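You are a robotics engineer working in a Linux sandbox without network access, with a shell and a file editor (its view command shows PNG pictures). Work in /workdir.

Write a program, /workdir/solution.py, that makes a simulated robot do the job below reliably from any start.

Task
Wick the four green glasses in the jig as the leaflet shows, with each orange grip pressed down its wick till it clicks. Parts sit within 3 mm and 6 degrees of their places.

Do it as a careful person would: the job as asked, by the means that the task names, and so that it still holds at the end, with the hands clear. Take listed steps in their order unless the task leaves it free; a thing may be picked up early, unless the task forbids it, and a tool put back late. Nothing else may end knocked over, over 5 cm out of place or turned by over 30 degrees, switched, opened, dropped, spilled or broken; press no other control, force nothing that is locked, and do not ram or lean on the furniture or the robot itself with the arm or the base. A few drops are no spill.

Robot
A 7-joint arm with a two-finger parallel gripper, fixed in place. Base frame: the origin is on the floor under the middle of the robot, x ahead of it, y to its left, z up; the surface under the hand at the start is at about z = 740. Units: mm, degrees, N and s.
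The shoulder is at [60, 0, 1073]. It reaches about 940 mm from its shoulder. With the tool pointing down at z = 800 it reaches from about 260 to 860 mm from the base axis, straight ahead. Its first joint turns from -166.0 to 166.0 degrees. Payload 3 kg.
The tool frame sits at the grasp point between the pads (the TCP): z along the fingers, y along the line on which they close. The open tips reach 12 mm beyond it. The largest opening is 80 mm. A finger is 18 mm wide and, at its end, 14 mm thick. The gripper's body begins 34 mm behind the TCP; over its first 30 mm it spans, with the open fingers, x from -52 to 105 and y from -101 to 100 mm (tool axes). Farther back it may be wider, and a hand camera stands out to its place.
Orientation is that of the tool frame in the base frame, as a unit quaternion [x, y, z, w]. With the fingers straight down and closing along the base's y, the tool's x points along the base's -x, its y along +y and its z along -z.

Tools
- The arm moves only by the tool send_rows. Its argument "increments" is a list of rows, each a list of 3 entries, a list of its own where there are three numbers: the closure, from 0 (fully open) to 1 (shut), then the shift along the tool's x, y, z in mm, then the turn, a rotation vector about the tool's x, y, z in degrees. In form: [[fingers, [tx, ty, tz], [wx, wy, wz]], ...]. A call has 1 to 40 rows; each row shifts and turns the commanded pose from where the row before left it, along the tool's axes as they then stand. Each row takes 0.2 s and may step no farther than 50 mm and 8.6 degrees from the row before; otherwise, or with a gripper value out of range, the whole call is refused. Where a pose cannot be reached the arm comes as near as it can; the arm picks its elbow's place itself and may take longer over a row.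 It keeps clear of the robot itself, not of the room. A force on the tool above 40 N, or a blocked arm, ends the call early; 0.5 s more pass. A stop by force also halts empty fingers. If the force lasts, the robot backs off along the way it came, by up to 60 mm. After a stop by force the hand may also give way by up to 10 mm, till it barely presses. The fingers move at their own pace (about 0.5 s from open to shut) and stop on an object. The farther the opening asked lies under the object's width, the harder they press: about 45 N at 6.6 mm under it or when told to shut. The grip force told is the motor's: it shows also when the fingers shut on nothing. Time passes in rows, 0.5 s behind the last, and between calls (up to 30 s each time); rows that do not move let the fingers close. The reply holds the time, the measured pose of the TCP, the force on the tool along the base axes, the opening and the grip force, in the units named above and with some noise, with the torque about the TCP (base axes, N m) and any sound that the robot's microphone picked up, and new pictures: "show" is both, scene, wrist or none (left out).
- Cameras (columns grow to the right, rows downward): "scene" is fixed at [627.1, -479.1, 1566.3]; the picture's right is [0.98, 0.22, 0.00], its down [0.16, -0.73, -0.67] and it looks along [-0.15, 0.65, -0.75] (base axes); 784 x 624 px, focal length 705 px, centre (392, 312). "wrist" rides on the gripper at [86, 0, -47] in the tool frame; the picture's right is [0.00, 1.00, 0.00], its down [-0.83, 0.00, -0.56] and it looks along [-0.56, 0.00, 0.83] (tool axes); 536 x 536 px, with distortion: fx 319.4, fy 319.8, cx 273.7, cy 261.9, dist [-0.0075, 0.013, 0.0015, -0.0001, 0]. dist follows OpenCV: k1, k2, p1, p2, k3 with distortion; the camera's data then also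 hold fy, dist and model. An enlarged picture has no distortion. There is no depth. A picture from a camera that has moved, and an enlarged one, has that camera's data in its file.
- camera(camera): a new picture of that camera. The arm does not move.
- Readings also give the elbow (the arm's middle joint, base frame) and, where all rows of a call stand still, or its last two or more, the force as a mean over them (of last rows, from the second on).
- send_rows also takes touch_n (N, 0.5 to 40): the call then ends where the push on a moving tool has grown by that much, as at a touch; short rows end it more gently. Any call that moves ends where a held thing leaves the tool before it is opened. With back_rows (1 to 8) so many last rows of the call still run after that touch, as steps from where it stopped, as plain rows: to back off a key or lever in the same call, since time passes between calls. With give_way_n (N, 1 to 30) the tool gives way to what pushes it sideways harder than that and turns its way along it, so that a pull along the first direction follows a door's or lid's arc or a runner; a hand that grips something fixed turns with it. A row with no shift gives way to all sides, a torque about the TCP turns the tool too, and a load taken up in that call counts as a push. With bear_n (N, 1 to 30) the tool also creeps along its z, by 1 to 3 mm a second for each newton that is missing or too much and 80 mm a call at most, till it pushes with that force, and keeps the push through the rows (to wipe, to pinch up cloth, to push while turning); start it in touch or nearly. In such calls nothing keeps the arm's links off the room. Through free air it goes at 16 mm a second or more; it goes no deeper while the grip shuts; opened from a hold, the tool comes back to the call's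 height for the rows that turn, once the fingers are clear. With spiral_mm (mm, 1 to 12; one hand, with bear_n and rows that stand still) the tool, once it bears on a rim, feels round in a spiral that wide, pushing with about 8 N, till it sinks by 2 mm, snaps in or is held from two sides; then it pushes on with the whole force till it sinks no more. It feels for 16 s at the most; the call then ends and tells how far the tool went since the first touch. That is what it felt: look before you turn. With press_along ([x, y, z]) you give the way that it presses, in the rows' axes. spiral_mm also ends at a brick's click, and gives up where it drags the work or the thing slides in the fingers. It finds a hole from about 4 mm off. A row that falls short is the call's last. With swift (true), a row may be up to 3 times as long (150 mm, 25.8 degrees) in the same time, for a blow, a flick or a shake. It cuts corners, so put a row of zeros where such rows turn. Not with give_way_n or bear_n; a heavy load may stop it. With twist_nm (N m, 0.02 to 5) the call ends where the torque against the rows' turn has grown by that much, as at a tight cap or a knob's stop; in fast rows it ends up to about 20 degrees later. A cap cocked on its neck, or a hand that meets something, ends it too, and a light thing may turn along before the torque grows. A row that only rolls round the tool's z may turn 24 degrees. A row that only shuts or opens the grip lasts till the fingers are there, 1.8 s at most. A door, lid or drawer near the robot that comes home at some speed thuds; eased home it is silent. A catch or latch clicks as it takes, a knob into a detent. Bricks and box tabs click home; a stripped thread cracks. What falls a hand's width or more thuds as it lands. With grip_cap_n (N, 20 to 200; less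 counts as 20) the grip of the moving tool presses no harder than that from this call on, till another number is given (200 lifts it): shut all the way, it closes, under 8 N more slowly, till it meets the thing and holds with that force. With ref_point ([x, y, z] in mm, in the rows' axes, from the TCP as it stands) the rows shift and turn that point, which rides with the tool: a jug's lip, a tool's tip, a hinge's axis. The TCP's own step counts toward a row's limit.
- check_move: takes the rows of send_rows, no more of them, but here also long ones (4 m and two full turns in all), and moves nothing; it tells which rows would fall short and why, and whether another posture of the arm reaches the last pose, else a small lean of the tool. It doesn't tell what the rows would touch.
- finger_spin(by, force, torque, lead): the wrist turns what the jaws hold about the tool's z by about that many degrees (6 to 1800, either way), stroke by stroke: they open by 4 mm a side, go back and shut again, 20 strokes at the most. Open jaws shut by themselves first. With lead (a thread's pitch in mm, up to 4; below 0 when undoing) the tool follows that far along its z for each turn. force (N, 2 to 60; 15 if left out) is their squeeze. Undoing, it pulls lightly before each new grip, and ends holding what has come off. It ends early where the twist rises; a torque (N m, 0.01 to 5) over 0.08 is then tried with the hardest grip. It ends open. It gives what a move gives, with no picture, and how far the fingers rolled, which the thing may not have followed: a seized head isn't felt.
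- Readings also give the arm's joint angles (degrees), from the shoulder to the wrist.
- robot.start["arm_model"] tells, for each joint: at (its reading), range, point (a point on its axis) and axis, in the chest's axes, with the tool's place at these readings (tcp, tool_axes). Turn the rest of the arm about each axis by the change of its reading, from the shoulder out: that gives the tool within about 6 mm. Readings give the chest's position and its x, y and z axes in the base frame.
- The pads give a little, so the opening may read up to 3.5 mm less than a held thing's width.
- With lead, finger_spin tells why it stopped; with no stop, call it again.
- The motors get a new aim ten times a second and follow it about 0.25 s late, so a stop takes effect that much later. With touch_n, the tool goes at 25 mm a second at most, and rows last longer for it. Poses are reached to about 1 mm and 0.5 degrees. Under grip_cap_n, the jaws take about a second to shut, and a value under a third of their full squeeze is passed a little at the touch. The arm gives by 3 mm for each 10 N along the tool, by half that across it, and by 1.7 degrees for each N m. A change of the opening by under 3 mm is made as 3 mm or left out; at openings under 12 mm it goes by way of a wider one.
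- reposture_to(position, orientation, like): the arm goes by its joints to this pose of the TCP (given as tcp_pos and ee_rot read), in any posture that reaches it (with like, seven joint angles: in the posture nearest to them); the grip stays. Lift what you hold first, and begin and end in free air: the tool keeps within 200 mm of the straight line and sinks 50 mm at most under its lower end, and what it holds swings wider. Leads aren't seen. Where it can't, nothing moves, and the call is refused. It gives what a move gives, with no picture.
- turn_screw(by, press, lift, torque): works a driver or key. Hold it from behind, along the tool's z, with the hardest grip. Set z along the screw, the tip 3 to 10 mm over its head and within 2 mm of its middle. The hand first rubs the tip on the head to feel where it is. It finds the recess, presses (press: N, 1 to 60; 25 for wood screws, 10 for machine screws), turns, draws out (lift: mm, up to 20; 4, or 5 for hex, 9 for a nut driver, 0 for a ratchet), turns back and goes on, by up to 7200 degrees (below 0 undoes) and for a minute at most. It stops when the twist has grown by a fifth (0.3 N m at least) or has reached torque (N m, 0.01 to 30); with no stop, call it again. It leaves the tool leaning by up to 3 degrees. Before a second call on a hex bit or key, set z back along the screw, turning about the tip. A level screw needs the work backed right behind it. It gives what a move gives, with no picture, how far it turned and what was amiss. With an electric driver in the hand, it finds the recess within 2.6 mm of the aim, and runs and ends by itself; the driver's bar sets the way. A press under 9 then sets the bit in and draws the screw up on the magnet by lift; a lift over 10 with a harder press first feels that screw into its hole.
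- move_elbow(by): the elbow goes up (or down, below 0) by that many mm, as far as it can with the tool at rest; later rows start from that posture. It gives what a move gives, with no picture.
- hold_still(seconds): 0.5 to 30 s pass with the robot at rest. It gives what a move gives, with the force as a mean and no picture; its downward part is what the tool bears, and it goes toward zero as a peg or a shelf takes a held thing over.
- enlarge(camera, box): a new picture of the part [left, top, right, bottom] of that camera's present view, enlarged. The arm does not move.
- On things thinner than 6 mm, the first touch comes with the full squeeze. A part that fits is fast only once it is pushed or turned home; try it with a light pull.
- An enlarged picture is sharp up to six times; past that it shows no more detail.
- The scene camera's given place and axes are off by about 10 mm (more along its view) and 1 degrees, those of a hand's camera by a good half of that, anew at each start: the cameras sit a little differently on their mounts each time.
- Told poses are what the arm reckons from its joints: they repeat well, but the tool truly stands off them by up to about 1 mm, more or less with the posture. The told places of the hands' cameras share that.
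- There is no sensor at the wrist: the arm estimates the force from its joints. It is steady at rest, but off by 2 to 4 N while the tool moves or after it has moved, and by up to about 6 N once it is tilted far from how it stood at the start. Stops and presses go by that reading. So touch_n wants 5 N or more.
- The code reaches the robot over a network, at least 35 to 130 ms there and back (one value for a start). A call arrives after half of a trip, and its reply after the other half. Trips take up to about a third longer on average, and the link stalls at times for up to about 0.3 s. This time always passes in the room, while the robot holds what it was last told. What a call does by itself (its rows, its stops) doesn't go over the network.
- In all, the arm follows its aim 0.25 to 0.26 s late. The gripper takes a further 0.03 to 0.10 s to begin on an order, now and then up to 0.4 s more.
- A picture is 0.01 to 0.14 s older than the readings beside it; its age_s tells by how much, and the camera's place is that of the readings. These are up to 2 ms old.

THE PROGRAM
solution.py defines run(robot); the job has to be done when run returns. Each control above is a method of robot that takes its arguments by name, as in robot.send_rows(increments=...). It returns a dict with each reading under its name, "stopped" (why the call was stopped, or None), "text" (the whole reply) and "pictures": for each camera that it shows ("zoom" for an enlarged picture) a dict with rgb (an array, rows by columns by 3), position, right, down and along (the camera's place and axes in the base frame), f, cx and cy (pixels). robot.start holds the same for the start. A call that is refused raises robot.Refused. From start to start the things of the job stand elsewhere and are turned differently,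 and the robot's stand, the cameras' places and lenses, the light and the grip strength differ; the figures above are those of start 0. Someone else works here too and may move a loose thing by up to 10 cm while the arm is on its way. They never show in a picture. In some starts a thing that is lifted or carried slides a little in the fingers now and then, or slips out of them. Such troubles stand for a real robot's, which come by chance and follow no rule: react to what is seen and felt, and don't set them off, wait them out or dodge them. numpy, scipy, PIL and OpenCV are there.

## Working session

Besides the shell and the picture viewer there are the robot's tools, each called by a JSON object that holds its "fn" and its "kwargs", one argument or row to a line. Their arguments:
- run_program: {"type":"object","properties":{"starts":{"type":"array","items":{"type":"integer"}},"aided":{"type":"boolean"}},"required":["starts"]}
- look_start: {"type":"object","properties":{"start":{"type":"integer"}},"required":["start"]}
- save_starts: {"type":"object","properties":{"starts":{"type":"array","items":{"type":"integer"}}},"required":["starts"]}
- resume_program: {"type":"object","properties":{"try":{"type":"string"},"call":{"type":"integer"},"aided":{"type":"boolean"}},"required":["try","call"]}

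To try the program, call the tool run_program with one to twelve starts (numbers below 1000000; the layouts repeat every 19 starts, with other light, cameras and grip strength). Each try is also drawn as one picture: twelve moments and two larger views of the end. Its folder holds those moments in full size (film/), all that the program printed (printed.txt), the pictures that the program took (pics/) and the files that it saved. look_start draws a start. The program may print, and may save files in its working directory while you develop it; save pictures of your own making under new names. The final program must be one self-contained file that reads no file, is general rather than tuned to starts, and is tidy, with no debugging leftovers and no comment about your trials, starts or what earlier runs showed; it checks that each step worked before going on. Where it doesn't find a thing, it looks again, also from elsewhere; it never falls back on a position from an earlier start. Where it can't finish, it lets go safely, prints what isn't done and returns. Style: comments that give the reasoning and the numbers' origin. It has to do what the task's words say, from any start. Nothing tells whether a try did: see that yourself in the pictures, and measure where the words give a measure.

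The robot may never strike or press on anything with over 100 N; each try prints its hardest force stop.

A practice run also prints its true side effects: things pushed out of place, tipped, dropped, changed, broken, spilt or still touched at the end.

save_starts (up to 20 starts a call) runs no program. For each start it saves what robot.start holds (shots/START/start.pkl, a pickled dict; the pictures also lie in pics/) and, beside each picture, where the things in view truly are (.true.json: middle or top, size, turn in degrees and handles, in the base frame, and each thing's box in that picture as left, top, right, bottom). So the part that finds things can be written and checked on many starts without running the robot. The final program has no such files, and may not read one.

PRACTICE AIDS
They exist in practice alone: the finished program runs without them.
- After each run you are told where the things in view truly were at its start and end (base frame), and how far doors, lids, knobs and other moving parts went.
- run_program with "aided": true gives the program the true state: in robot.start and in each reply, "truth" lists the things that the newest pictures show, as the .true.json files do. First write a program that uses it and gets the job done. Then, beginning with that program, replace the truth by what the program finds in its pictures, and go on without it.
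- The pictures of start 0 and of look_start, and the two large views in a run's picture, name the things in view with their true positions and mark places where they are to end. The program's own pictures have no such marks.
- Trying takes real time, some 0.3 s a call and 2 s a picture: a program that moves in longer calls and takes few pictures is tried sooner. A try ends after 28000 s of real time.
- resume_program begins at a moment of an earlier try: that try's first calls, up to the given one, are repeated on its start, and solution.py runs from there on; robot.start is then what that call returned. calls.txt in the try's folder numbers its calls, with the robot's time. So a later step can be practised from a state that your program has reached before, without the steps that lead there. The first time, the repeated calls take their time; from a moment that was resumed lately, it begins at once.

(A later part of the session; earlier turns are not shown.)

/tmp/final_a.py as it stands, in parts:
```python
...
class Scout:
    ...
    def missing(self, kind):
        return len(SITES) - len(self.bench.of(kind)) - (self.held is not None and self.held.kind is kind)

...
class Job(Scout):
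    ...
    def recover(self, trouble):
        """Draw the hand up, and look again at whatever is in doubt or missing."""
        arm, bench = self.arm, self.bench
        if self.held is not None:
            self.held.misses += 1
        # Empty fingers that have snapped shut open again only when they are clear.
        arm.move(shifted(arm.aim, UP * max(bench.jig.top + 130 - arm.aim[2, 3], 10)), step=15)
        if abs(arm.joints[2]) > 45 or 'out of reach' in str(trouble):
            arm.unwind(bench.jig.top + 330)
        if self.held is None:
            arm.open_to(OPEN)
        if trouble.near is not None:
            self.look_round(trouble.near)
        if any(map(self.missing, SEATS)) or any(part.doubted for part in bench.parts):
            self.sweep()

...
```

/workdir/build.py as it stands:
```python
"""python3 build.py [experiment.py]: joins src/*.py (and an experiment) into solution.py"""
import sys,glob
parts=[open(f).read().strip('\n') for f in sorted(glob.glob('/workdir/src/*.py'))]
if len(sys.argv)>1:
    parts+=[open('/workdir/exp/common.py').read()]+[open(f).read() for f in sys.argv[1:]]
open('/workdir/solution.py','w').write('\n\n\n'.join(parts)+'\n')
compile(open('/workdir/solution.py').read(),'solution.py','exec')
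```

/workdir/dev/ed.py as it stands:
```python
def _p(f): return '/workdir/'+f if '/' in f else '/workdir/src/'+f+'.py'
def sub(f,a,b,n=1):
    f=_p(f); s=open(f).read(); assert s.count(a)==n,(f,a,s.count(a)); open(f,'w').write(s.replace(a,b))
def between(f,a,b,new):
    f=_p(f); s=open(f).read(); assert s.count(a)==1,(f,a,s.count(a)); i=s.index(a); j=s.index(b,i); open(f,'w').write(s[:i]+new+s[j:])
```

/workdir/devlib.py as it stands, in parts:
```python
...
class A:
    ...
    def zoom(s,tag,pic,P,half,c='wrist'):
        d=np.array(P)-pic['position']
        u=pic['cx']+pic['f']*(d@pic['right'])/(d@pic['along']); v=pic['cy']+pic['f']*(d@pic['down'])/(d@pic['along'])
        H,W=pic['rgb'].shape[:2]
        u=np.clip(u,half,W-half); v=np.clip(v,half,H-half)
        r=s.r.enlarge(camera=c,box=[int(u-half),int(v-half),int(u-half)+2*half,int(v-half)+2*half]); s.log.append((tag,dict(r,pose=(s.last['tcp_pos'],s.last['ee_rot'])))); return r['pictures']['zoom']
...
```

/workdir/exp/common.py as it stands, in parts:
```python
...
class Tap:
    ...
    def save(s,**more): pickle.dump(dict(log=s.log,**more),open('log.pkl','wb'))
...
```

{"fn": "run_program", "kwargs": {
  "starts": [200,201,202,203,204],
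  "aided": false
}}

```text
start 200: the program ran to its end; ended at 625 s after 323 calls; force stops 0; side effects: none; picture: runs/030_start200/film.png
truly, at the start (base frame, mm): wicking jig middle [537.0, 266.0, 766.0], turned -45.0 degrees; candle glass middle [209.0, 433.0, 783.0], turned -135.0 degrees; candle glass middle [418.0, 548.0, 783.0], turned -14.0 degrees; candle glass middle [265.0, 482.0, 783.0], turned 146.0 degrees; candle glass middle [404.0, 269.0, 783.0], turned -142.0 degrees; waxed wick middle [657.0, 62.0, 805.0], turned -45.0 degrees; waxed wick middle [688.0, 30.0, 805.0], turned -45.0 degrees; waxed wick middle [719.0, -1.0, 805.0], turned -45.0 degrees; waxed wick middle [750.0, -32.0, 805.0], turned -45.0 degrees; centring bar middle [826.0, 160.0, 759.0], turned -112.0 degrees; centring bar middle [707.0, -86.0, 759.0], turned 168.0 degrees; centring bar middle [796.0, 71.0, 759.0], turned 45.0 degrees; centring bar middle [830.0, 37.0, 759.0], turned 45.0 degrees; wick grip middle [313.0, 235.0, 760.0], turned -110.0 degrees; wick grip middle [624.0, 361.0, 760.0], turned -58.0 degrees; wick grip middle [435.0, 170.0, 760.0], turned 171.0 degrees
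truly, at the end (base frame, mm): wicking jig middle [537.0, 266.0, 766.0], turned -45.0 degrees; candle glass middle [508.0, 295.0, 797.0], turned 153.0 degrees; candle glass middle [566.0, 238.0, 797.0], turned -79.0 degrees; candle glass middle [625.0, 180.0, 797.0], turned 81.0 degrees; candle glass middle [450.0, 352.0, 797.0], turned -145.0 degrees; waxed wick middle [566.0, 239.0, 820.0], turned -35.0 degrees; waxed wick middle [449.0, 352.0, 820.0], turned 20.0 degrees; waxed wick middle [507.0, 296.0, 820.0], turned 5.0 degrees; centring bar middle [507.0, 296.0, 830.0], turned -135.0 degrees; centring bar middle [449.0, 352.0, 830.0], turned 41.0 degrees; centring bar middle [566.0, 238.0, 830.0], turned 45.0 degrees; centring bar middle [624.0, 181.0, 830.0], turned 45.0 degrees; wick grip middle [625.0, 180.0, 845.0], turned -140.0 degrees; wick grip middle [566.0, 239.0, 845.0], turned 163.0 degrees; wick grip middle [507.0, 296.0, 845.0], turned 156.0 degrees; wick grip middle [449.0, 352.0, 845.0], turned 91.0 degrees

start 201: the program ran to its end; ended at 758 s after 358 calls; force stops 0; side effects: none; picture: runs/030_start201/film.png
truly, at the start (base frame, mm): wicking jig middle [573.0, 372.0, 766.0], turned -45.0 degrees; candle glass middle [236.0, 520.0, 783.0], turned -119.0 degrees; candle glass middle [322.0, 571.0, 783.0], turned 63.0 degrees; candle glass middle [385.0, 321.0, 783.0], turned -116.0 degrees; candle glass middle [556.0, 518.0, 783.0], turned -109.0 degrees; waxed wick middle [692.0, 168.0, 805.0], turned -45.0 degrees; waxed wick middle [723.0, 136.0, 805.0], turned -45.0 degrees; waxed wick middle [754.0, 105.0, 805.0], turned -45.0 degrees; waxed wick middle [786.0, 74.0, 805.0], turned -45.0 degrees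; centring bar middle [677.0, 393.0, 759.0], turned -50.0 degrees; centring bar middle [733.0, 45.0, 759.0], turned 113.0 degrees; centring bar middle [792.0, 126.0, 759.0], turned -45.0 degrees; centring bar middle [861.0, 175.0, 759.0], turned 113.0 degrees; wick grip middle [454.0, 370.0, 760.0], turned -45.0 degrees; wick grip middle [544.0, 169.0, 760.0], turned 109.0 degrees; wick grip middle [611.0, 448.0, 760.0], turned -175.0 degrees
truly, at the end (base frame, mm): wicking jig middle [573.0, 372.0, 766.0], turned -45.0 degrees; candle glass middle [602.0, 342.0, 797.0], turned 178.0 degrees; candle glass middle [660.0, 284.0, 797.0], turned 3.0 degrees; candle glass middle [545.0, 400.0, 797.0], turned -148.0 degrees; candle glass middle [486.0, 459.0, 797.0], turned -108.0 degrees; waxed wick middle [487.0, 458.0, 820.0], turned -17.0 degrees; waxed wick middle [602.0, 342.0, 820.0], turned -32.0 degrees; waxed wick middle [545.0, 400.0, 820.0], turned -30.0 degrees; waxed wick middle [660.0, 285.0, 820.0], turned -50.0 degrees; centring bar middle [602.0, 342.0, 830.0], turned 45.0 degrees; centring bar middle [661.0, 284.0, 830.0], turned -134.0 degrees; centring bar middle [545.0, 400.0, 830.0], turned -135.0 degrees; centring bar middle [487.0, 458.0, 830.0], turned 45.0 degrees; wick grip middle [487.0, 458.0, 845.0], turned -60.0 degrees; wick grip middle [602.0, 342.0, 845.0], turned 126.0 degrees; wick grip middle [660.0, 285.0, 845.0], turned 156.0 degrees

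start 202: the program ran to its end; ended at 604 s after 319 calls; force stops 0; side effects: none; picture: runs/030_start202/film.png
truly, at the start (base frame, mm): wicking jig middle [502.0, 231.0, 766.0], turned -45.0 degrees; candle glass middle [251.0, 380.0, 783.0], turned 26.0 degrees; candle glass middle [483.0, 387.0, 783.0], turned 9.0 degrees; candle glass middle [293.0, 526.0, 783.0], turned -133.0 degrees; candle glass middle [192.0, 305.0, 783.0], turned 178.0 degrees; waxed wick middle [622.0, 26.0, 805.0], turned -45.0 degrees; waxed wick middle [653.0, -5.0, 805.0], turned -45.0 degrees; waxed wick middle [684.0, -36.0, 805.0], turned -45.0 degrees; waxed wick middle [715.0, -67.0, 805.0], turned -45.0 degrees; centring bar middle [675.0, 72.0, 759.0], turned 41.0 degrees; centring bar middle [651.0, 221.0, 759.0], turned 126.0 degrees; centring bar middle [585.0, -26.0, 759.0], turned 159.0 degrees; centring bar middle [530.0, 64.0, 759.0], turned 163.0 degrees; wick grip middle [331.0, 188.0, 760.0], turned -57.0 degrees; wick grip middle [403.0, 83.0, 760.0], turned 78.0 degrees; wick grip middle [484.0, -4.0, 760.0], turned -21.0 degrees
truly, at the end (base frame, mm): wicking jig middle [502.0, 231.0, 766.0], turned -45.0 degrees; candle glass middle [415.0, 317.0, 797.0], turned -4.0 degrees; candle glass middle [589.0, 144.0, 797.0], turned -22.0 degrees; candle glass middle [473.0, 259.0, 797.0], turned 151.0 degrees; candle glass middle [532.0, 202.0, 797.0], turned 106.0 degrees; waxed wick middle [590.0, 144.0, 820.0], turned -13.0 degrees; waxed wick middle [416.0, 318.0, 820.0], turned 21.0 degrees; waxed wick middle [473.0, 259.0, 820.0], turned 5.0 degrees; waxed wick middle [533.0, 202.0, 820.0], turned 4.0 degrees; centring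 bar middle [416.0, 318.0, 830.0], turned 43.0 degrees; centring bar middle [473.0, 259.0, 830.0], turned 45.0 degrees; centring bar middle [533.0, 202.0, 830.0], turned 46.0 degrees; centring bar middle [590.0, 144.0, 830.0], turned 45.0 degrees; wick grip middle [473.0, 259.0, 845.0], turned -57.0 degrees; wick grip middle [533.0, 202.0, 845.0], turned 94.0 degrees; wick grip middle [590.0, 144.0, 845.0], turned -7.0 degrees

start 203: the program ran to its end; ended at 1115 s after 514 calls; force stops 0; side effects: none; picture: runs/030_start203/film.png
truly, at the start (base frame, mm): wicking jig middle [502.0, 301.0, 766.0], turned -45.0 degrees; candle glass middle [228.0, 380.0, 783.0], turned 129.0 degrees; candle glass middle [301.0, 549.0, 783.0], turned 126.0 degrees; candle glass middle [154.0, 423.0, 783.0], turned 10.0 degrees; candle glass middle [397.0, 565.0, 783.0], turned 121.0 degrees; waxed wick middle [622.0, 97.0, 805.0], turned -45.0 degrees; waxed wick middle [653.0, 66.0, 805.0], turned -45.0 degrees; waxed wick middle [684.0, 35.0, 805.0], turned -45.0 degrees; waxed wick middle [715.0, 4.0, 805.0], turned -45.0 degrees; centring bar middle [639.0, 281.0, 759.0], turned 106.0 degrees; centring bar middle [733.0, 278.0, 748.0], turned -43.0 degrees; centring bar middle [706.0, 139.0, 759.0], turned -111.0 degrees; centring bar middle [661.0, -9.0, 759.0], turned -53.0 degrees; wick grip middle [511.0, 437.0, 760.0], turned 62.0 degrees; wick grip middle [421.0, 215.0, 760.0], turned -148.0 degrees; wick grip middle [605.0, -40.0, 760.0], turned 127.0 degrees
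truly, at the end (base frame, mm): wicking jig middle [502.0, 301.0, 766.0], turned -45.0 degrees; candle glass middle [530.0, 273.0, 797.0], turned 39.0 degrees; candle glass middle [472.0, 330.0, 797.0], turned 68.0 degrees; candle glass middle [589.0, 215.0, 797.0], turned -70.0 degrees; candle glass middle [415.0, 388.0, 797.0], turned 119.0 degrees; waxed wick middle [589.0, 215.0, 820.0], turned -40.0 degrees; waxed wick middle [531.0, 273.0, 820.0], turned 6.0 degrees; waxed wick middle [472.0, 331.0, 820.0], turned 17.0 degrees; centring bar middle [530.0, 273.0, 830.0], turned 45.0 degrees; centring bar middle [471.0, 331.0, 830.0], turned -134.0 degrees; centring bar middle [589.0, 215.0, 830.0], turned 48.0 degrees; centring bar middle [415.0, 389.0, 830.0], turned -135.0 degrees; wick grip middle [589.0, 215.0, 845.0], turned 48.0 degrees; wick grip middle [414.0, 389.0, 845.0], turned -130.0 degrees; wick grip middle [531.0, 273.0, 845.0], turned 159.0 degrees; wick grip middle [472.0, 331.0, 845.0], turned 72.0 degrees

start 204: the program ran to its end; ended at 631 s after 326 calls; force stops 0; side effects: none; picture: runs/030_start204/film.png
truly, at the start (base frame, mm): wicking jig middle [537.0, 407.0, 766.0], turned -45.0 degrees; candle glass middle [239.0, 477.0, 783.0], turned 157.0 degrees; candle glass middle [351.0, 590.0, 783.0], turned -69.0 degrees; candle glass middle [187.0, 558.0, 783.0], turned -84.0 degrees; candle glass middle [425.0, 698.0, 783.0], turned -171.0 degrees; waxed wick middle [657.0, 203.0, 805.0], turned -45.0 degrees; waxed wick middle [688.0, 172.0, 805.0], turned -45.0 degrees; waxed wick middle [719.0, 141.0, 805.0], turned -45.0 degrees; waxed wick middle [750.0, 110.0, 805.0], turned -45.0 degrees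; centring bar middle [728.0, 280.0, 759.0], turned 45.0 degrees; centring bar middle [555.0, 243.0, 759.0], turned 67.0 degrees; centring bar middle [846.0, 206.0, 759.0], turned 3.0 degrees; centring bar middle [686.0, 112.0, 759.0], turned -42.0 degrees; wick grip middle [409.0, 383.0, 760.0], turned -161.0 degrees; wick grip middle [442.0, 327.0, 760.0], turned 62.0 degrees; wick grip middle [564.0, 163.0, 760.0], turned -41.0 degrees
truly, at the end (base frame, mm): wicking jig middle [537.0, 407.0, 766.0], turned -45.0 degrees; candle glass middle [566.0, 379.0, 797.0], turned 80.0 degrees; candle glass middle [509.0, 437.0, 797.0], turned -146.0 degrees; candle glass middle [450.0, 495.0, 797.0], turned -116.0 degrees; candle glass middle [624.0, 320.0, 797.0], turned 127.0 degrees; waxed wick middle [625.0, 321.0, 820.0], turned -44.0 degrees; waxed wick middle [510.0, 437.0, 820.0], turned -28.0 degrees; waxed wick middle [565.0, 379.0, 820.0], turned -27.0 degrees; centring bar middle [565.0, 379.0, 830.0], turned -135.0 degrees; centring bar middle [625.0, 321.0, 830.0], turned 45.0 degrees; centring bar middle [509.0, 437.0, 830.0], turned 46.0 degrees; centring bar middle [449.0, 496.0, 830.0], turned 45.0 degrees; wick grip middle [449.0, 496.0, 845.0], turned -159.0 degrees; wick grip middle [625.0, 321.0, 845.0], turned 63.0 degrees; wick grip middle [510.0, 437.0, 845.0], turned -10.0 degrees; wick grip middle [565.0, 379.0, 845.0], turned 19.0 degrees
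```

```bash
cd /workdir; for d in runs/030_*; do echo $d; cat $d/printed.txt; ls $d $d/film | tr '\n' ' '; echo; done
```

```text
runs/030_start200
runs/030_start200: calls.txt film film.png pics printed.txt solution.py  runs/030_start200/film: 00_0s.png 01_22s.png 02_68s.png 03_89s.png 04_132s.png 05_167s.png 06_215s.png 07_269s.png 08_337s.png 09_403s.png 10_511s.png 11_625s.png 
runs/030_start201
runs/030_start201: calls.txt film film.png pics printed.txt solution.py  runs/030_start201/film: 00_0s.png 01_27s.png 02_67s.png 03_96s.png 04_131s.png 05_204s.png 06_269s.png 07_334s.png 08_413s.png 09_522s.png 10_647s.png 11_758s.png 
runs/030_start202
runs/030_start202: calls.txt film film.png pics printed.txt solution.py  runs/030_start202/film: 00_0s.png 01_26s.png 02_57s.png 03_89s.png 04_136s.png 05_176s.png 06_215s.png 07_271s.png 08_335s.png 09_417s.png 10_497s.png 11_604s.png 
runs/030_start203
runs/030_start203: calls.txt film film.png pics printed.txt solution.py  runs/030_start203/film: 00_0s.png 01_23s.png 02_90s.png 03_121s.png 04_199s.png 05_261s.png 06_364s.png 07_459s.png 08_645s.png 09_795s.png 10_1048s.png 11_1115s.png 
runs/030_start204
runs/030_start204: calls.txt film film.png pics printed.txt solution.py  runs/030_start204/film: 00_0s.png 01_23s.png 02_56s.png 03_100s.png 04_127s.png 05_165s.png 06_209s.png 07_262s.png 08_327s.png 09_433s.png 10_536s.png 11_631s.png 
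```

View /workdir/runs/030_start203/film.png

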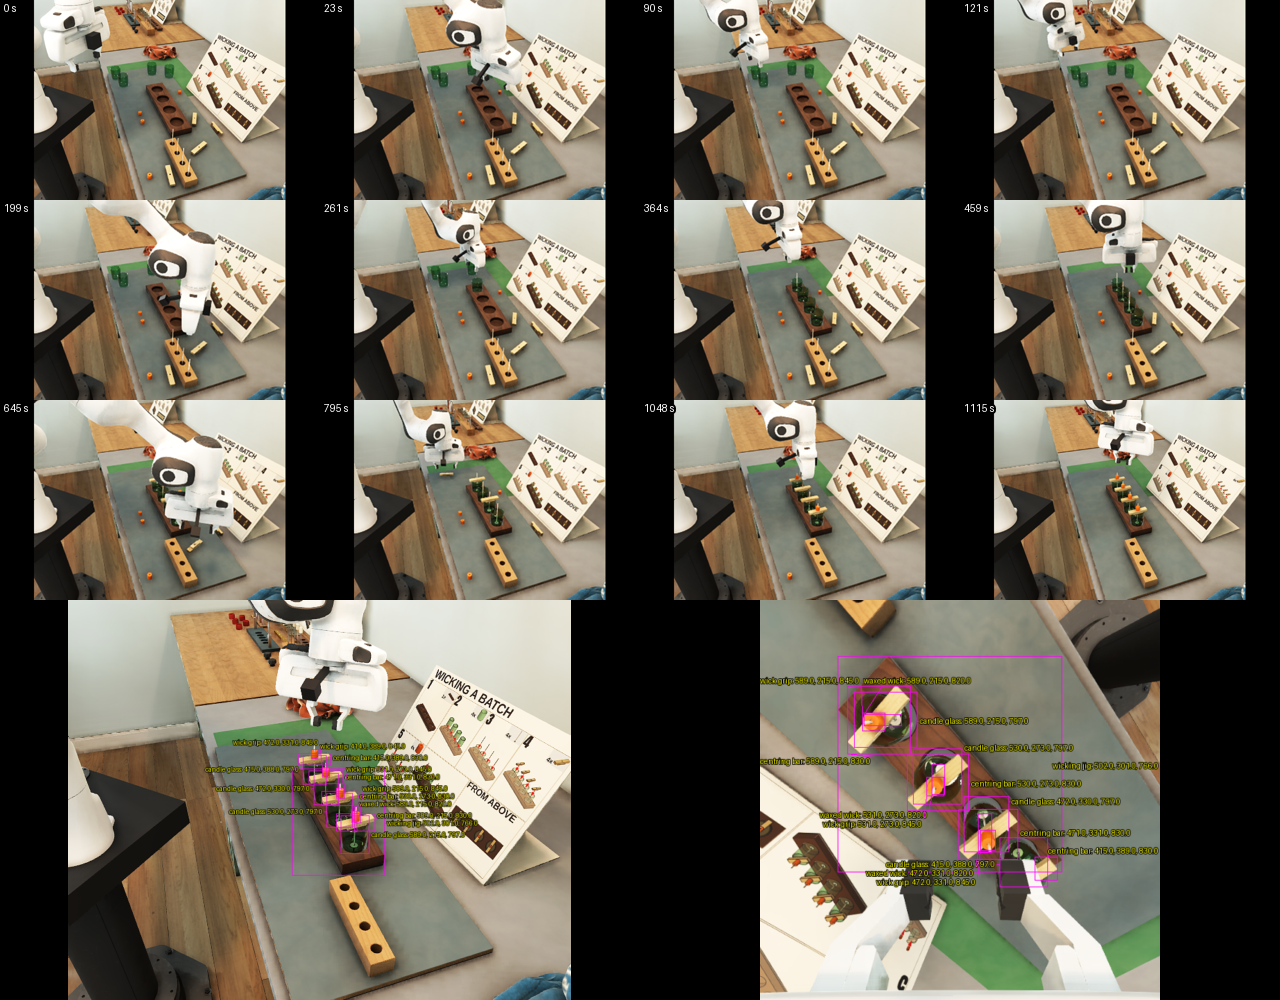

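{"fn": "run_program", "kwargs": {
  "starts": [205,206,207,208,209],
  "aided": false
}}

```text
start 205: the program ran to its end; ended at 665 s after 349 calls; force stops 0; side effects: none; picture: runs/031_start205/film.png
truly, at the start (base frame, mm): wicking jig middle [528.0, 308.0, 766.0], turned -43.0 degrees; candle glass middle [395.0, 574.0, 783.0], turned -125.0 degrees; candle glass middle [198.0, 417.0, 783.0], turned -38.0 degrees; candle glass middle [324.0, 619.0, 783.0], turned 3.0 degrees; candle glass middle [283.0, 287.0, 783.0], turned -155.0 degrees; waxed wick middle [622.0, 97.0, 805.0], turned -45.0 degrees; waxed wick middle [653.0, 66.0, 805.0], turned -45.0 degrees; waxed wick middle [684.0, 35.0, 805.0], turned -45.0 degrees; waxed wick middle [715.0, 4.0, 805.0], turned -45.0 degrees; centring bar middle [496.0, 194.0, 759.0], turned 136.0 degrees; centring bar middle [727.0, 140.0, 759.0], turned 45.0 degrees; centring bar middle [761.0, 106.0, 759.0], turned 45.0 degrees; centring bar middle [795.0, 72.0, 759.0], turned 45.0 degrees; wick grip middle [334.0, 252.0, 760.0], turned 118.0 degrees; wick grip middle [549.0, 419.0, 760.0], turned 124.0 degrees; wick grip middle [438.0, 160.0, 760.0], turned -46.0 degrees
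truly, at the end (base frame, mm): wicking jig middle [528.0, 308.0, 766.0], turned -43.0 degrees; candle glass middle [618.0, 226.0, 797.0], turned 178.0 degrees; candle glass middle [498.0, 337.0, 797.0], turned -111.0 degrees; candle glass middle [558.0, 282.0, 797.0], turned -85.0 degrees; candle glass middle [438.0, 392.0, 797.0], turned -170.0 degrees; waxed wick middle [438.0, 393.0, 820.0], turned -16.0 degrees; waxed wick middle [498.0, 337.0, 820.0], turned -27.0 degrees; waxed wick middle [558.0, 282.0, 820.0], turned -35.0 degrees; waxed wick middle [619.0, 227.0, 820.0], turned -8.0 degrees; centring bar middle [558.0, 282.0, 830.0], turned 49.0 degrees; centring bar middle [438.0, 393.0, 830.0], turned -132.0 degrees; centring bar middle [619.0, 226.0, 830.0], turned 48.0 degrees; centring bar middle [498.0, 338.0, 830.0], turned 47.0 degrees; wick grip middle [498.0, 337.0, 845.0], turned 120.0 degrees; wick grip middle [558.0, 282.0, 845.0], turned 146.0 degrees; wick grip middle [438.0, 393.0, 845.0], turned -14.0 degrees

start 206: the program ran to its end; ended at 623 s after 319 calls; force stops 0; side effects: none; picture: runs/031_start206/film.png
truly, at the start (base frame, mm): wicking jig middle [573.0, 372.0, 766.0], turned -45.0 degrees; candle glass middle [332.0, 519.0, 783.0], turned 50.0 degrees; candle glass middle [532.0, 537.0, 783.0], turned 36.0 degrees; candle glass middle [239.0, 501.0, 783.0], turned 11.0 degrees; candle glass middle [437.0, 611.0, 783.0], turned 160.0 degrees; waxed wick middle [692.0, 168.0, 805.0], turned -45.0 degrees; waxed wick middle [723.0, 136.0, 805.0], turned -45.0 degrees; waxed wick middle [754.0, 105.0, 805.0], turned -45.0 degrees; waxed wick middle [786.0, 74.0, 805.0], turned -45.0 degrees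; centring bar middle [686.0, 395.0, 759.0], turned -112.0 degrees; centring bar middle [808.0, 238.0, 759.0], turned 45.0 degrees; centring bar middle [866.0, 200.0, 759.0], turned -18.0 degrees; centring bar middle [743.0, 351.0, 759.0], turned -94.0 degrees; wick grip middle [427.0, 334.0, 760.0], turned 117.0 degrees; wick grip middle [502.0, 192.0, 760.0], turned -25.0 degrees; wick grip middle [479.0, 238.0, 760.0], turned 16.0 degrees
truly, at the end (base frame, mm): wicking jig middle [573.0, 372.0, 766.0], turned -45.0 degrees; candle glass middle [487.0, 460.0, 797.0], turned 32.0 degrees; candle glass middle [659.0, 286.0, 797.0], turned -10.0 degrees; candle glass middle [601.0, 344.0, 797.0], turned -52.0 degrees; candle glass middle [544.0, 402.0, 797.0], turned 94.0 degrees; waxed wick middle [602.0, 344.0, 820.0], turned -37.0 degrees; waxed wick middle [487.0, 460.0, 820.0], turned -17.0 degrees; waxed wick middle [544.0, 403.0, 820.0], turned -30.0 degrees; centring bar middle [602.0, 344.0, 830.0], turned -135.0 degrees; centring bar middle [487.0, 460.0, 830.0], turned -134.0 degrees; centring bar middle [660.0, 286.0, 830.0], turned 45.0 degrees; centring bar middle [544.0, 403.0, 830.0], turned 45.0 degrees; wick grip middle [660.0, 286.0, 845.0], turned 131.0 degrees; wick grip middle [544.0, 403.0, 845.0], turned 21.0 degrees; wick grip middle [602.0, 344.0, 845.0], turned 30.0 degrees; wick grip middle [487.0, 460.0, 845.0], turned 119.0 degrees

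start 207: the program ran to its end; ended at 516 s after 258 calls; force stops 0; side effects: none; picture: runs/031_start207/film.png
truly, at the start (base frame, mm): wicking jig middle [559.0, 291.0, 766.0], turned 150.0 degrees; candle glass middle [382.0, 587.0, 783.0], turned -117.0 degrees; candle glass middle [352.0, 252.0, 783.0], turned 51.0 degrees; candle glass middle [366.0, 462.0, 783.0], turned 95.0 degrees; candle glass middle [301.0, 312.0, 783.0], turned -156.0 degrees; waxed wick middle [657.0, 62.0, 805.0], turned -45.0 degrees; waxed wick middle [688.0, 30.0, 805.0], turned -45.0 degrees; waxed wick middle [719.0, -1.0, 805.0], turned -45.0 degrees; waxed wick middle [750.0, -32.0, 805.0], turned -45.0 degrees; centring bar middle [569.0, 52.0, 759.0], turned -176.0 degrees; centring bar middle [867.0, 102.0, 759.0], turned 140.0 degrees; centring bar middle [786.0, 165.0, 759.0], turned 63.0 degrees; centring bar middle [746.0, 84.0, 759.0], turned -90.0 degrees; wick grip middle [419.0, 264.0, 760.0], turned -45.0 degrees; wick grip middle [464.0, 148.0, 760.0], turned -45.0 degrees; wick grip middle [427.0, 160.0, 760.0], turned 132.0 degrees
truly, at the end (base frame, mm): wicking jig middle [559.0, 291.0, 766.0], turned 150.0 degrees; candle glass middle [665.0, 229.0, 797.0], turned -165.0 degrees; candle glass middle [524.0, 310.0, 797.0], turned 22.0 degrees; candle glass middle [594.0, 271.0, 797.0], turned 48.0 degrees; candle glass middle [453.0, 353.0, 797.0], turned 161.0 degrees; waxed wick middle [453.0, 354.0, 820.0], turned -30.0 degrees; waxed wick middle [524.0, 311.0, 820.0], turned -30.0 degrees; waxed wick middle [595.0, 271.0, 820.0], turned -48.0 degrees; waxed wick middle [666.0, 230.0, 820.0], turned 0.0 degrees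; centring bar middle [666.0, 230.0, 830.0], turned -120.0 degrees; centring bar middle [453.0, 354.0, 830.0], turned 60.0 degrees; centring bar middle [524.0, 311.0, 830.0], turned 60.0 degrees; centring bar middle [594.0, 271.0, 830.0], turned -120.0 degrees; wick grip middle [453.0, 354.0, 845.0], turned 0.0 degrees; wick grip middle [595.0, 271.0, 845.0], turned 0.0 degrees; wick grip middle [666.0, 230.0, 845.0], turned 147.0 degrees

start 208: the program ran to its end; ended at 636 s after 312 calls; force stops 0; side effects: none; picture: runs/031_start208/film.png
truly, at the start (base frame, mm): wicking jig middle [573.0, 301.0, 766.0], turned -45.0 degrees; candle glass middle [314.0, 371.0, 783.0], turned 123.0 degrees; candle glass middle [325.0, 470.0, 783.0], turned -148.0 degrees; candle glass middle [423.0, 559.0, 783.0], turned 117.0 degrees; candle glass middle [574.0, 451.0, 783.0], turned 143.0 degrees; waxed wick middle [692.0, 97.0, 805.0], turned -45.0 degrees; waxed wick middle [723.0, 66.0, 805.0], turned -45.0 degrees; waxed wick middle [754.0, 35.0, 805.0], turned -45.0 degrees; waxed wick middle [786.0, 4.0, 805.0], turned -45.0 degrees; centring bar middle [774.0, 241.0, 759.0], turned 15.0 degrees; centring bar middle [815.0, 174.0, 759.0], turned 41.0 degrees; centring bar middle [832.0, 106.0, 759.0], turned 45.0 degrees; centring bar middle [619.0, 151.0, 759.0], turned 127.0 degrees; wick grip middle [424.0, 253.0, 760.0], turned -156.0 degrees; wick grip middle [451.0, 191.0, 760.0], turned -20.0 degrees; wick grip middle [678.0, -28.0, 760.0], turned -17.0 degrees
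truly, at the end (base frame, mm): wicking jig middle [573.0, 301.0, 766.0], turned -45.0 degrees; candle glass middle [487.0, 389.0, 797.0], turned 106.0 degrees; candle glass middle [545.0, 330.0, 797.0], turned 158.0 degrees; candle glass middle [602.0, 273.0, 797.0], turned 68.0 degrees; candle glass middle [661.0, 214.0, 797.0], turned 114.0 degrees; waxed wick middle [487.0, 390.0, 820.0], turned -33.0 degrees; waxed wick middle [662.0, 215.0, 820.0], turned -40.0 degrees; waxed wick middle [546.0, 330.0, 820.0], turned -31.0 degrees; waxed wick middle [602.0, 272.0, 820.0], turned -50.0 degrees; centring bar middle [602.0, 273.0, 830.0], turned -135.0 degrees; centring bar middle [546.0, 330.0, 830.0], turned 45.0 degrees; centring bar middle [487.0, 390.0, 830.0], turned 44.0 degrees; centring bar middle [662.0, 215.0, 830.0], turned -134.0 degrees; wick grip middle [487.0, 390.0, 845.0], turned -158.0 degrees; wick grip middle [662.0, 215.0, 845.0], turned -20.0 degrees; wick grip middle [602.0, 272.0, 845.0], turned 14.0 degrees

start 209: the program ran to its end; ended at 806 s after 409 calls; force stops 0; side effects: none; picture: runs/031_start209/film.png
truly, at the start (base frame, mm): wicking jig middle [537.0, 195.0, 766.0], turned -45.0 degrees; candle glass middle [505.0, 349.0, 783.0], turned -133.0 degrees; candle glass middle [310.0, 456.0, 783.0], turned 19.0 degrees; candle glass middle [281.0, 248.0, 783.0], turned 116.0 degrees; candle glass middle [416.0, 529.0, 777.0], turned 14.0 degrees; waxed wick middle [657.0, -9.0, 805.0], turned -45.0 degrees; waxed wick middle [688.0, -40.0, 805.0], turned -45.0 degrees; waxed wick middle [719.0, -71.0, 805.0], turned -45.0 degrees; waxed wick middle [750.0, -103.0, 805.0], turned -45.0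 degrees; centring bar middle [740.0, 37.0, 759.0], turned 167.0 degrees; centring bar middle [670.0, 215.0, 759.0], turned 93.0 degrees; centring bar middle [577.0, -14.0, 759.0], turned -140.0 degrees; centring bar middle [830.0, -34.0, 759.0], turned 45.0 degrees; wick grip middle [559.0, 322.0, 760.0], turned 178.0 degrees; wick grip middle [457.0, 49.0, 760.0], turned 111.0 degrees; wick grip middle [418.0, 153.0, 760.0], turned 14.0 degrees
truly, at the end (base frame, mm): wicking jig middle [538.0, 195.0, 766.0], turned -45.0 degrees; candle glass middle [566.0, 166.0, 797.0], turned -178.0 degrees; candle glass middle [509.0, 223.0, 797.0], turned -39.0 degrees; candle glass middle [624.0, 107.0, 797.0], turned 80.0 degrees; candle glass middle [450.0, 281.0, 797.0], turned 9.0 degrees; waxed wick middle [450.0, 282.0, 820.0], turned -36.0 degrees; waxed wick middle [510.0, 223.0, 820.0], turned -36.0 degrees; waxed wick middle [566.0, 166.0, 820.0], turned 0.0 degrees; waxed wick middle [625.0, 107.0, 820.0], turned -5.0 degrees; centring bar middle [450.0, 281.0, 830.0], turned -135.0 degrees; centring bar middle [509.0, 223.0, 830.0], turned 45.0 degrees; centring bar middle [624.0, 107.0, 830.0], turned -135.0 degrees; centring bar middle [566.0, 165.0, 830.0], turned 45.0 degrees; wick grip middle [510.0, 223.0, 845.0], turned 147.0 degrees; wick grip middle [566.0, 166.0, 845.0], turned 127.0 degrees; wick grip middle [625.0, 107.0, 845.0], turned -1.0 degrees
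```

```bash
cd /workdir; md5sum solution.py runs/03[01]_*/solution.py; wc -c runs/03[01]_*/printed.txt; head -12 runs/031_start209/calls.txt | cut -c1-260; for d in runs/03[01]_*; do echo $d $(grep -ci snap $d/calls.txt) $(grep -ci thud $d/calls.txt) $(grep -ci "left\|slip" $d/calls.txt); done; ls runs/031_start209/pics | tail -5
```

```text
07c763c9b4334e3c4b8b20afda878d0a  solution.py
07c763c9b4334e3c4b8b20afda878d0a  runs/030_start200/solution.py
07c763c9b4334e3c4b8b20afda878d0a  runs/030_start201/solution.py
07c763c9b4334e3c4b8b20afda878d0a  runs/030_start202/solution.py
07c763c9b4334e3c4b8b20afda878d0a  runs/030_start203/solution.py
07c763c9b4334e3c4b8b20afda878d0a  runs/030_start204/solution.py
07c763c9b4334e3c4b8b20afda878d0a  runs/031_start205/solution.py
07c763c9b4334e3c4b8b20afda878d0a  runs/031_start206/solution.py
07c763c9b4334e3c4b8b20afda878d0a  runs/031_start207/solution.py
07c763c9b4334e3c4b8b20afda878d0a  runs/031_start208/solution.py
07c763c9b4334e3c4b8b20afda878d0a  runs/031_start209/solution.py
0 runs/030_start200/printed.txt
0 runs/030_start201/printed.txt
0 runs/030_start202/printed.txt
0 runs/030_start203/printed.txt
0 runs/030_start204/printed.txt
0 runs/031_start205/printed.txt
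0 runs/031_start206/printed.txt
0 runs/031_start207/printed.txt
0 runs/031_start208/printed.txt
0 runs/031_start209/printed.txt
0 total
1 3.8 s send_rows
2 4.7 s move_elbow
3 5.6 s move_elbow
4 6.5 s move_elbow
5 6.6 s enlarge
6 10.2 s send_rows
7 11.1 s move_elbow
8 12.0 s move_elbow
9 12.9 s move_elbow
10 12.9 s enlarge
11 16.1 s send_rows
12 17.0 s move_elbow
runs/030_start200 0 0 0
runs/030_start201 0 0 0
runs/030_start202 0 0 0
runs/030_start203 0 0 0
runs/030_start204 0 0 0
runs/031_start205 0 0 0
runs/031_start206 0 0 0
runs/031_start207 0 0 0
runs/031_start208 0 0 0
runs/031_start209 0 0 0
449_zoom.png
451_zoom.json
451_zoom.png
453_zoom.json
453_zoom.png
```

```bash
cd /workdir; cat > dev/ends.py <<'E'
"""ends.py OUT RUNGLOB...: the finished jig in the last film frame of each run, enlarged"""
import sys,glob,json,numpy as np,cv2
from PIL import Image,ImageDraw
ims=[]
for g in sys.argv[2:]:
  for d in sorted(glob.glob('/workdir/runs/'+g)):
    P=sorted(glob.glob(d+'/pics/*zoom.png'))[-4:]
    best=None
    for p in P:
        a=np.asarray(Image.open(p).convert('RGB')).astype(float)+4
        m=((np.log(a[...,0]/a[...,2])>1.25)&(a[...,0]>150)).astype(np.uint8)
        n,l,st,c=cv2.connectedComponentsWithStats(m); k=(st[1:,4]>60).sum()
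        if best is None or min(k,4)>best[0]: best=(min(k,4),p)
    im=Image.open(best[1]).convert('RGB').resize((400,400),Image.LANCZOS); ImageDraw.Draw(im).text((4,4),d.split('/')[-1],fill='yellow'); ims.append(im)
W=4; H=-(-len(ims)//W); M=Image.new('RGB',(400*W,400*H))
for i,im in enumerate(ims): M.paste(im,(400*(i%W),400*(i//W)))
M.save(sys.argv[1])
E
python3 dev/ends.py /tmp/ends_a.png '030_*' '031_*'
```

```text
(no output)
```

View /tmp/ends_a.png

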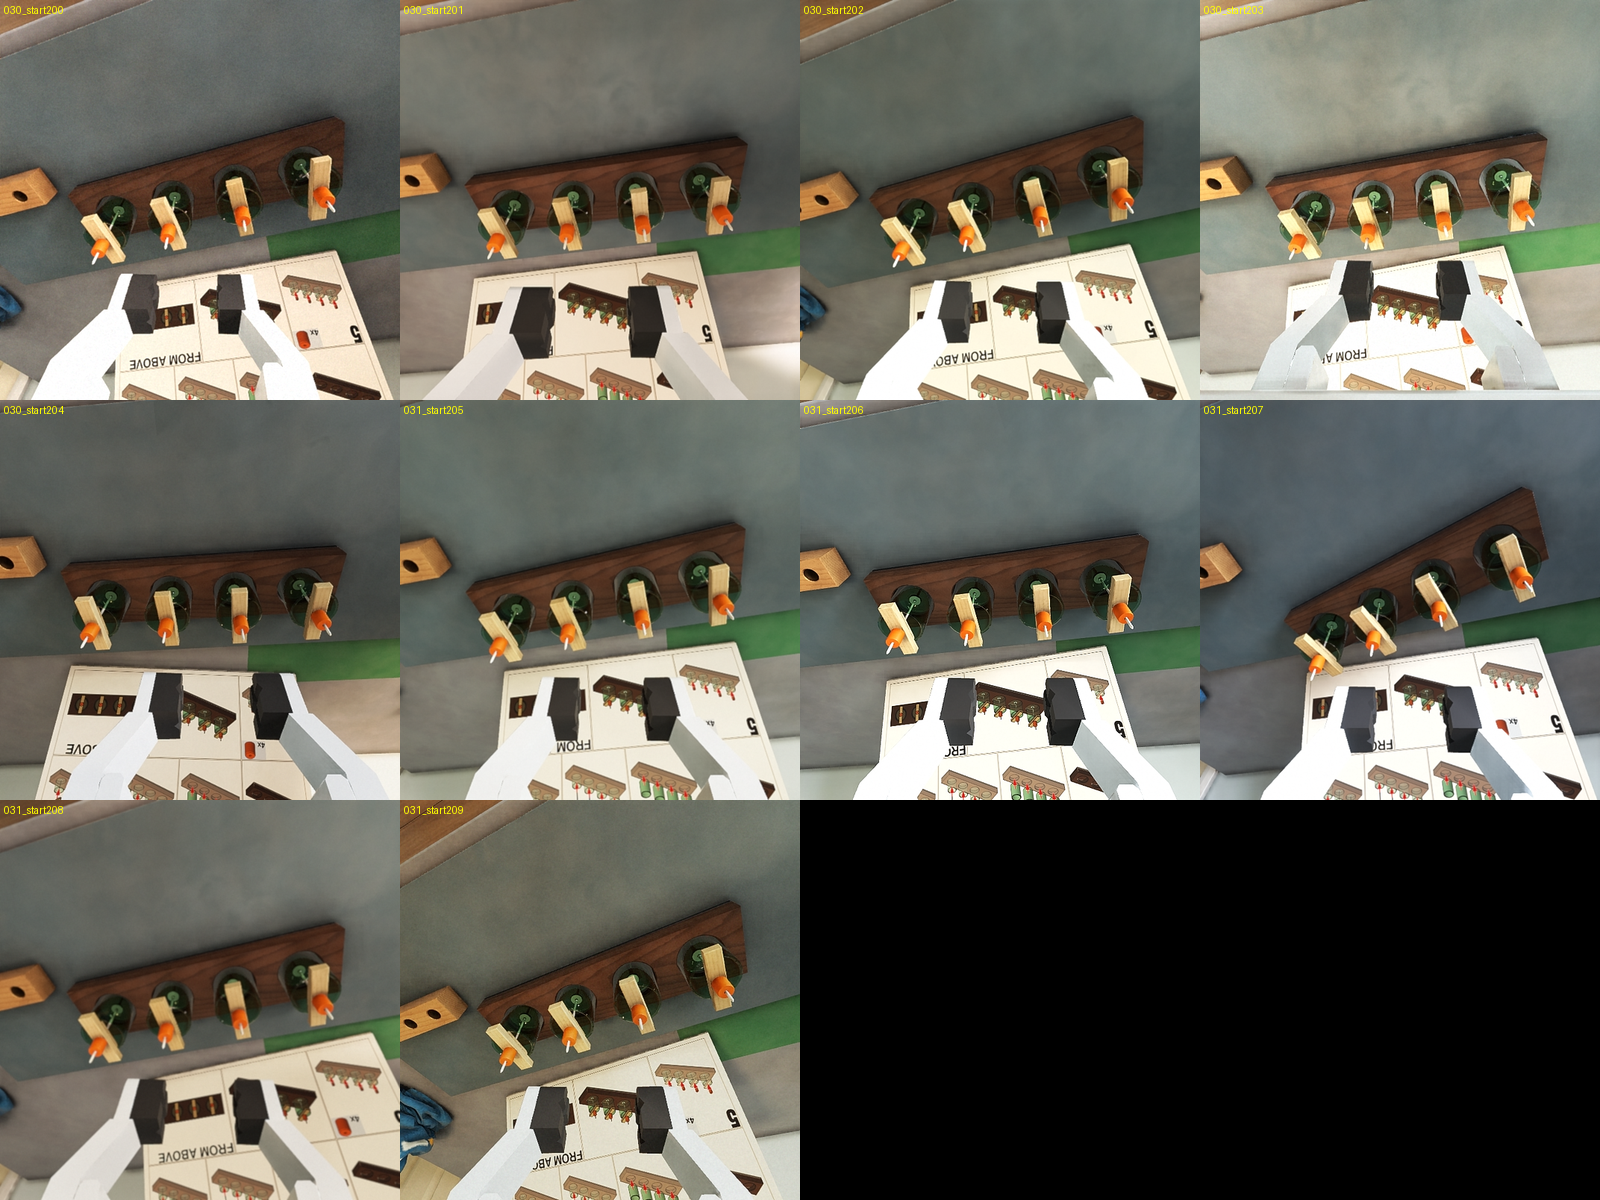

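```bash
cd /workdir; python3 - <<'E'
exec(open('/workdir/dev/ed.py').read())
sub('70_work','''        """Draw the hand up, and look again at whatever is in doubt or missing."""
        arm, bench = self.arm, self.bench
''','''        """Tell of the setback, draw the hand up, and look again at whatever is in doubt or missing."""
        print(f'Setback: {trouble}.')
        arm, bench = self.arm, self.bench
''')
E
python3 build.py; diff solution.py /tmp/final_a.py; cp solution.py /tmp/final_b.py
```

```text
1798,1799c1798
<         """Tell of the setback, draw the hand up, and look again at whatever is in doubt or missing."""
<         print(f'Setback: {trouble}.')
---
>         """Draw the hand up, and look again at whatever is in doubt or missing."""
```

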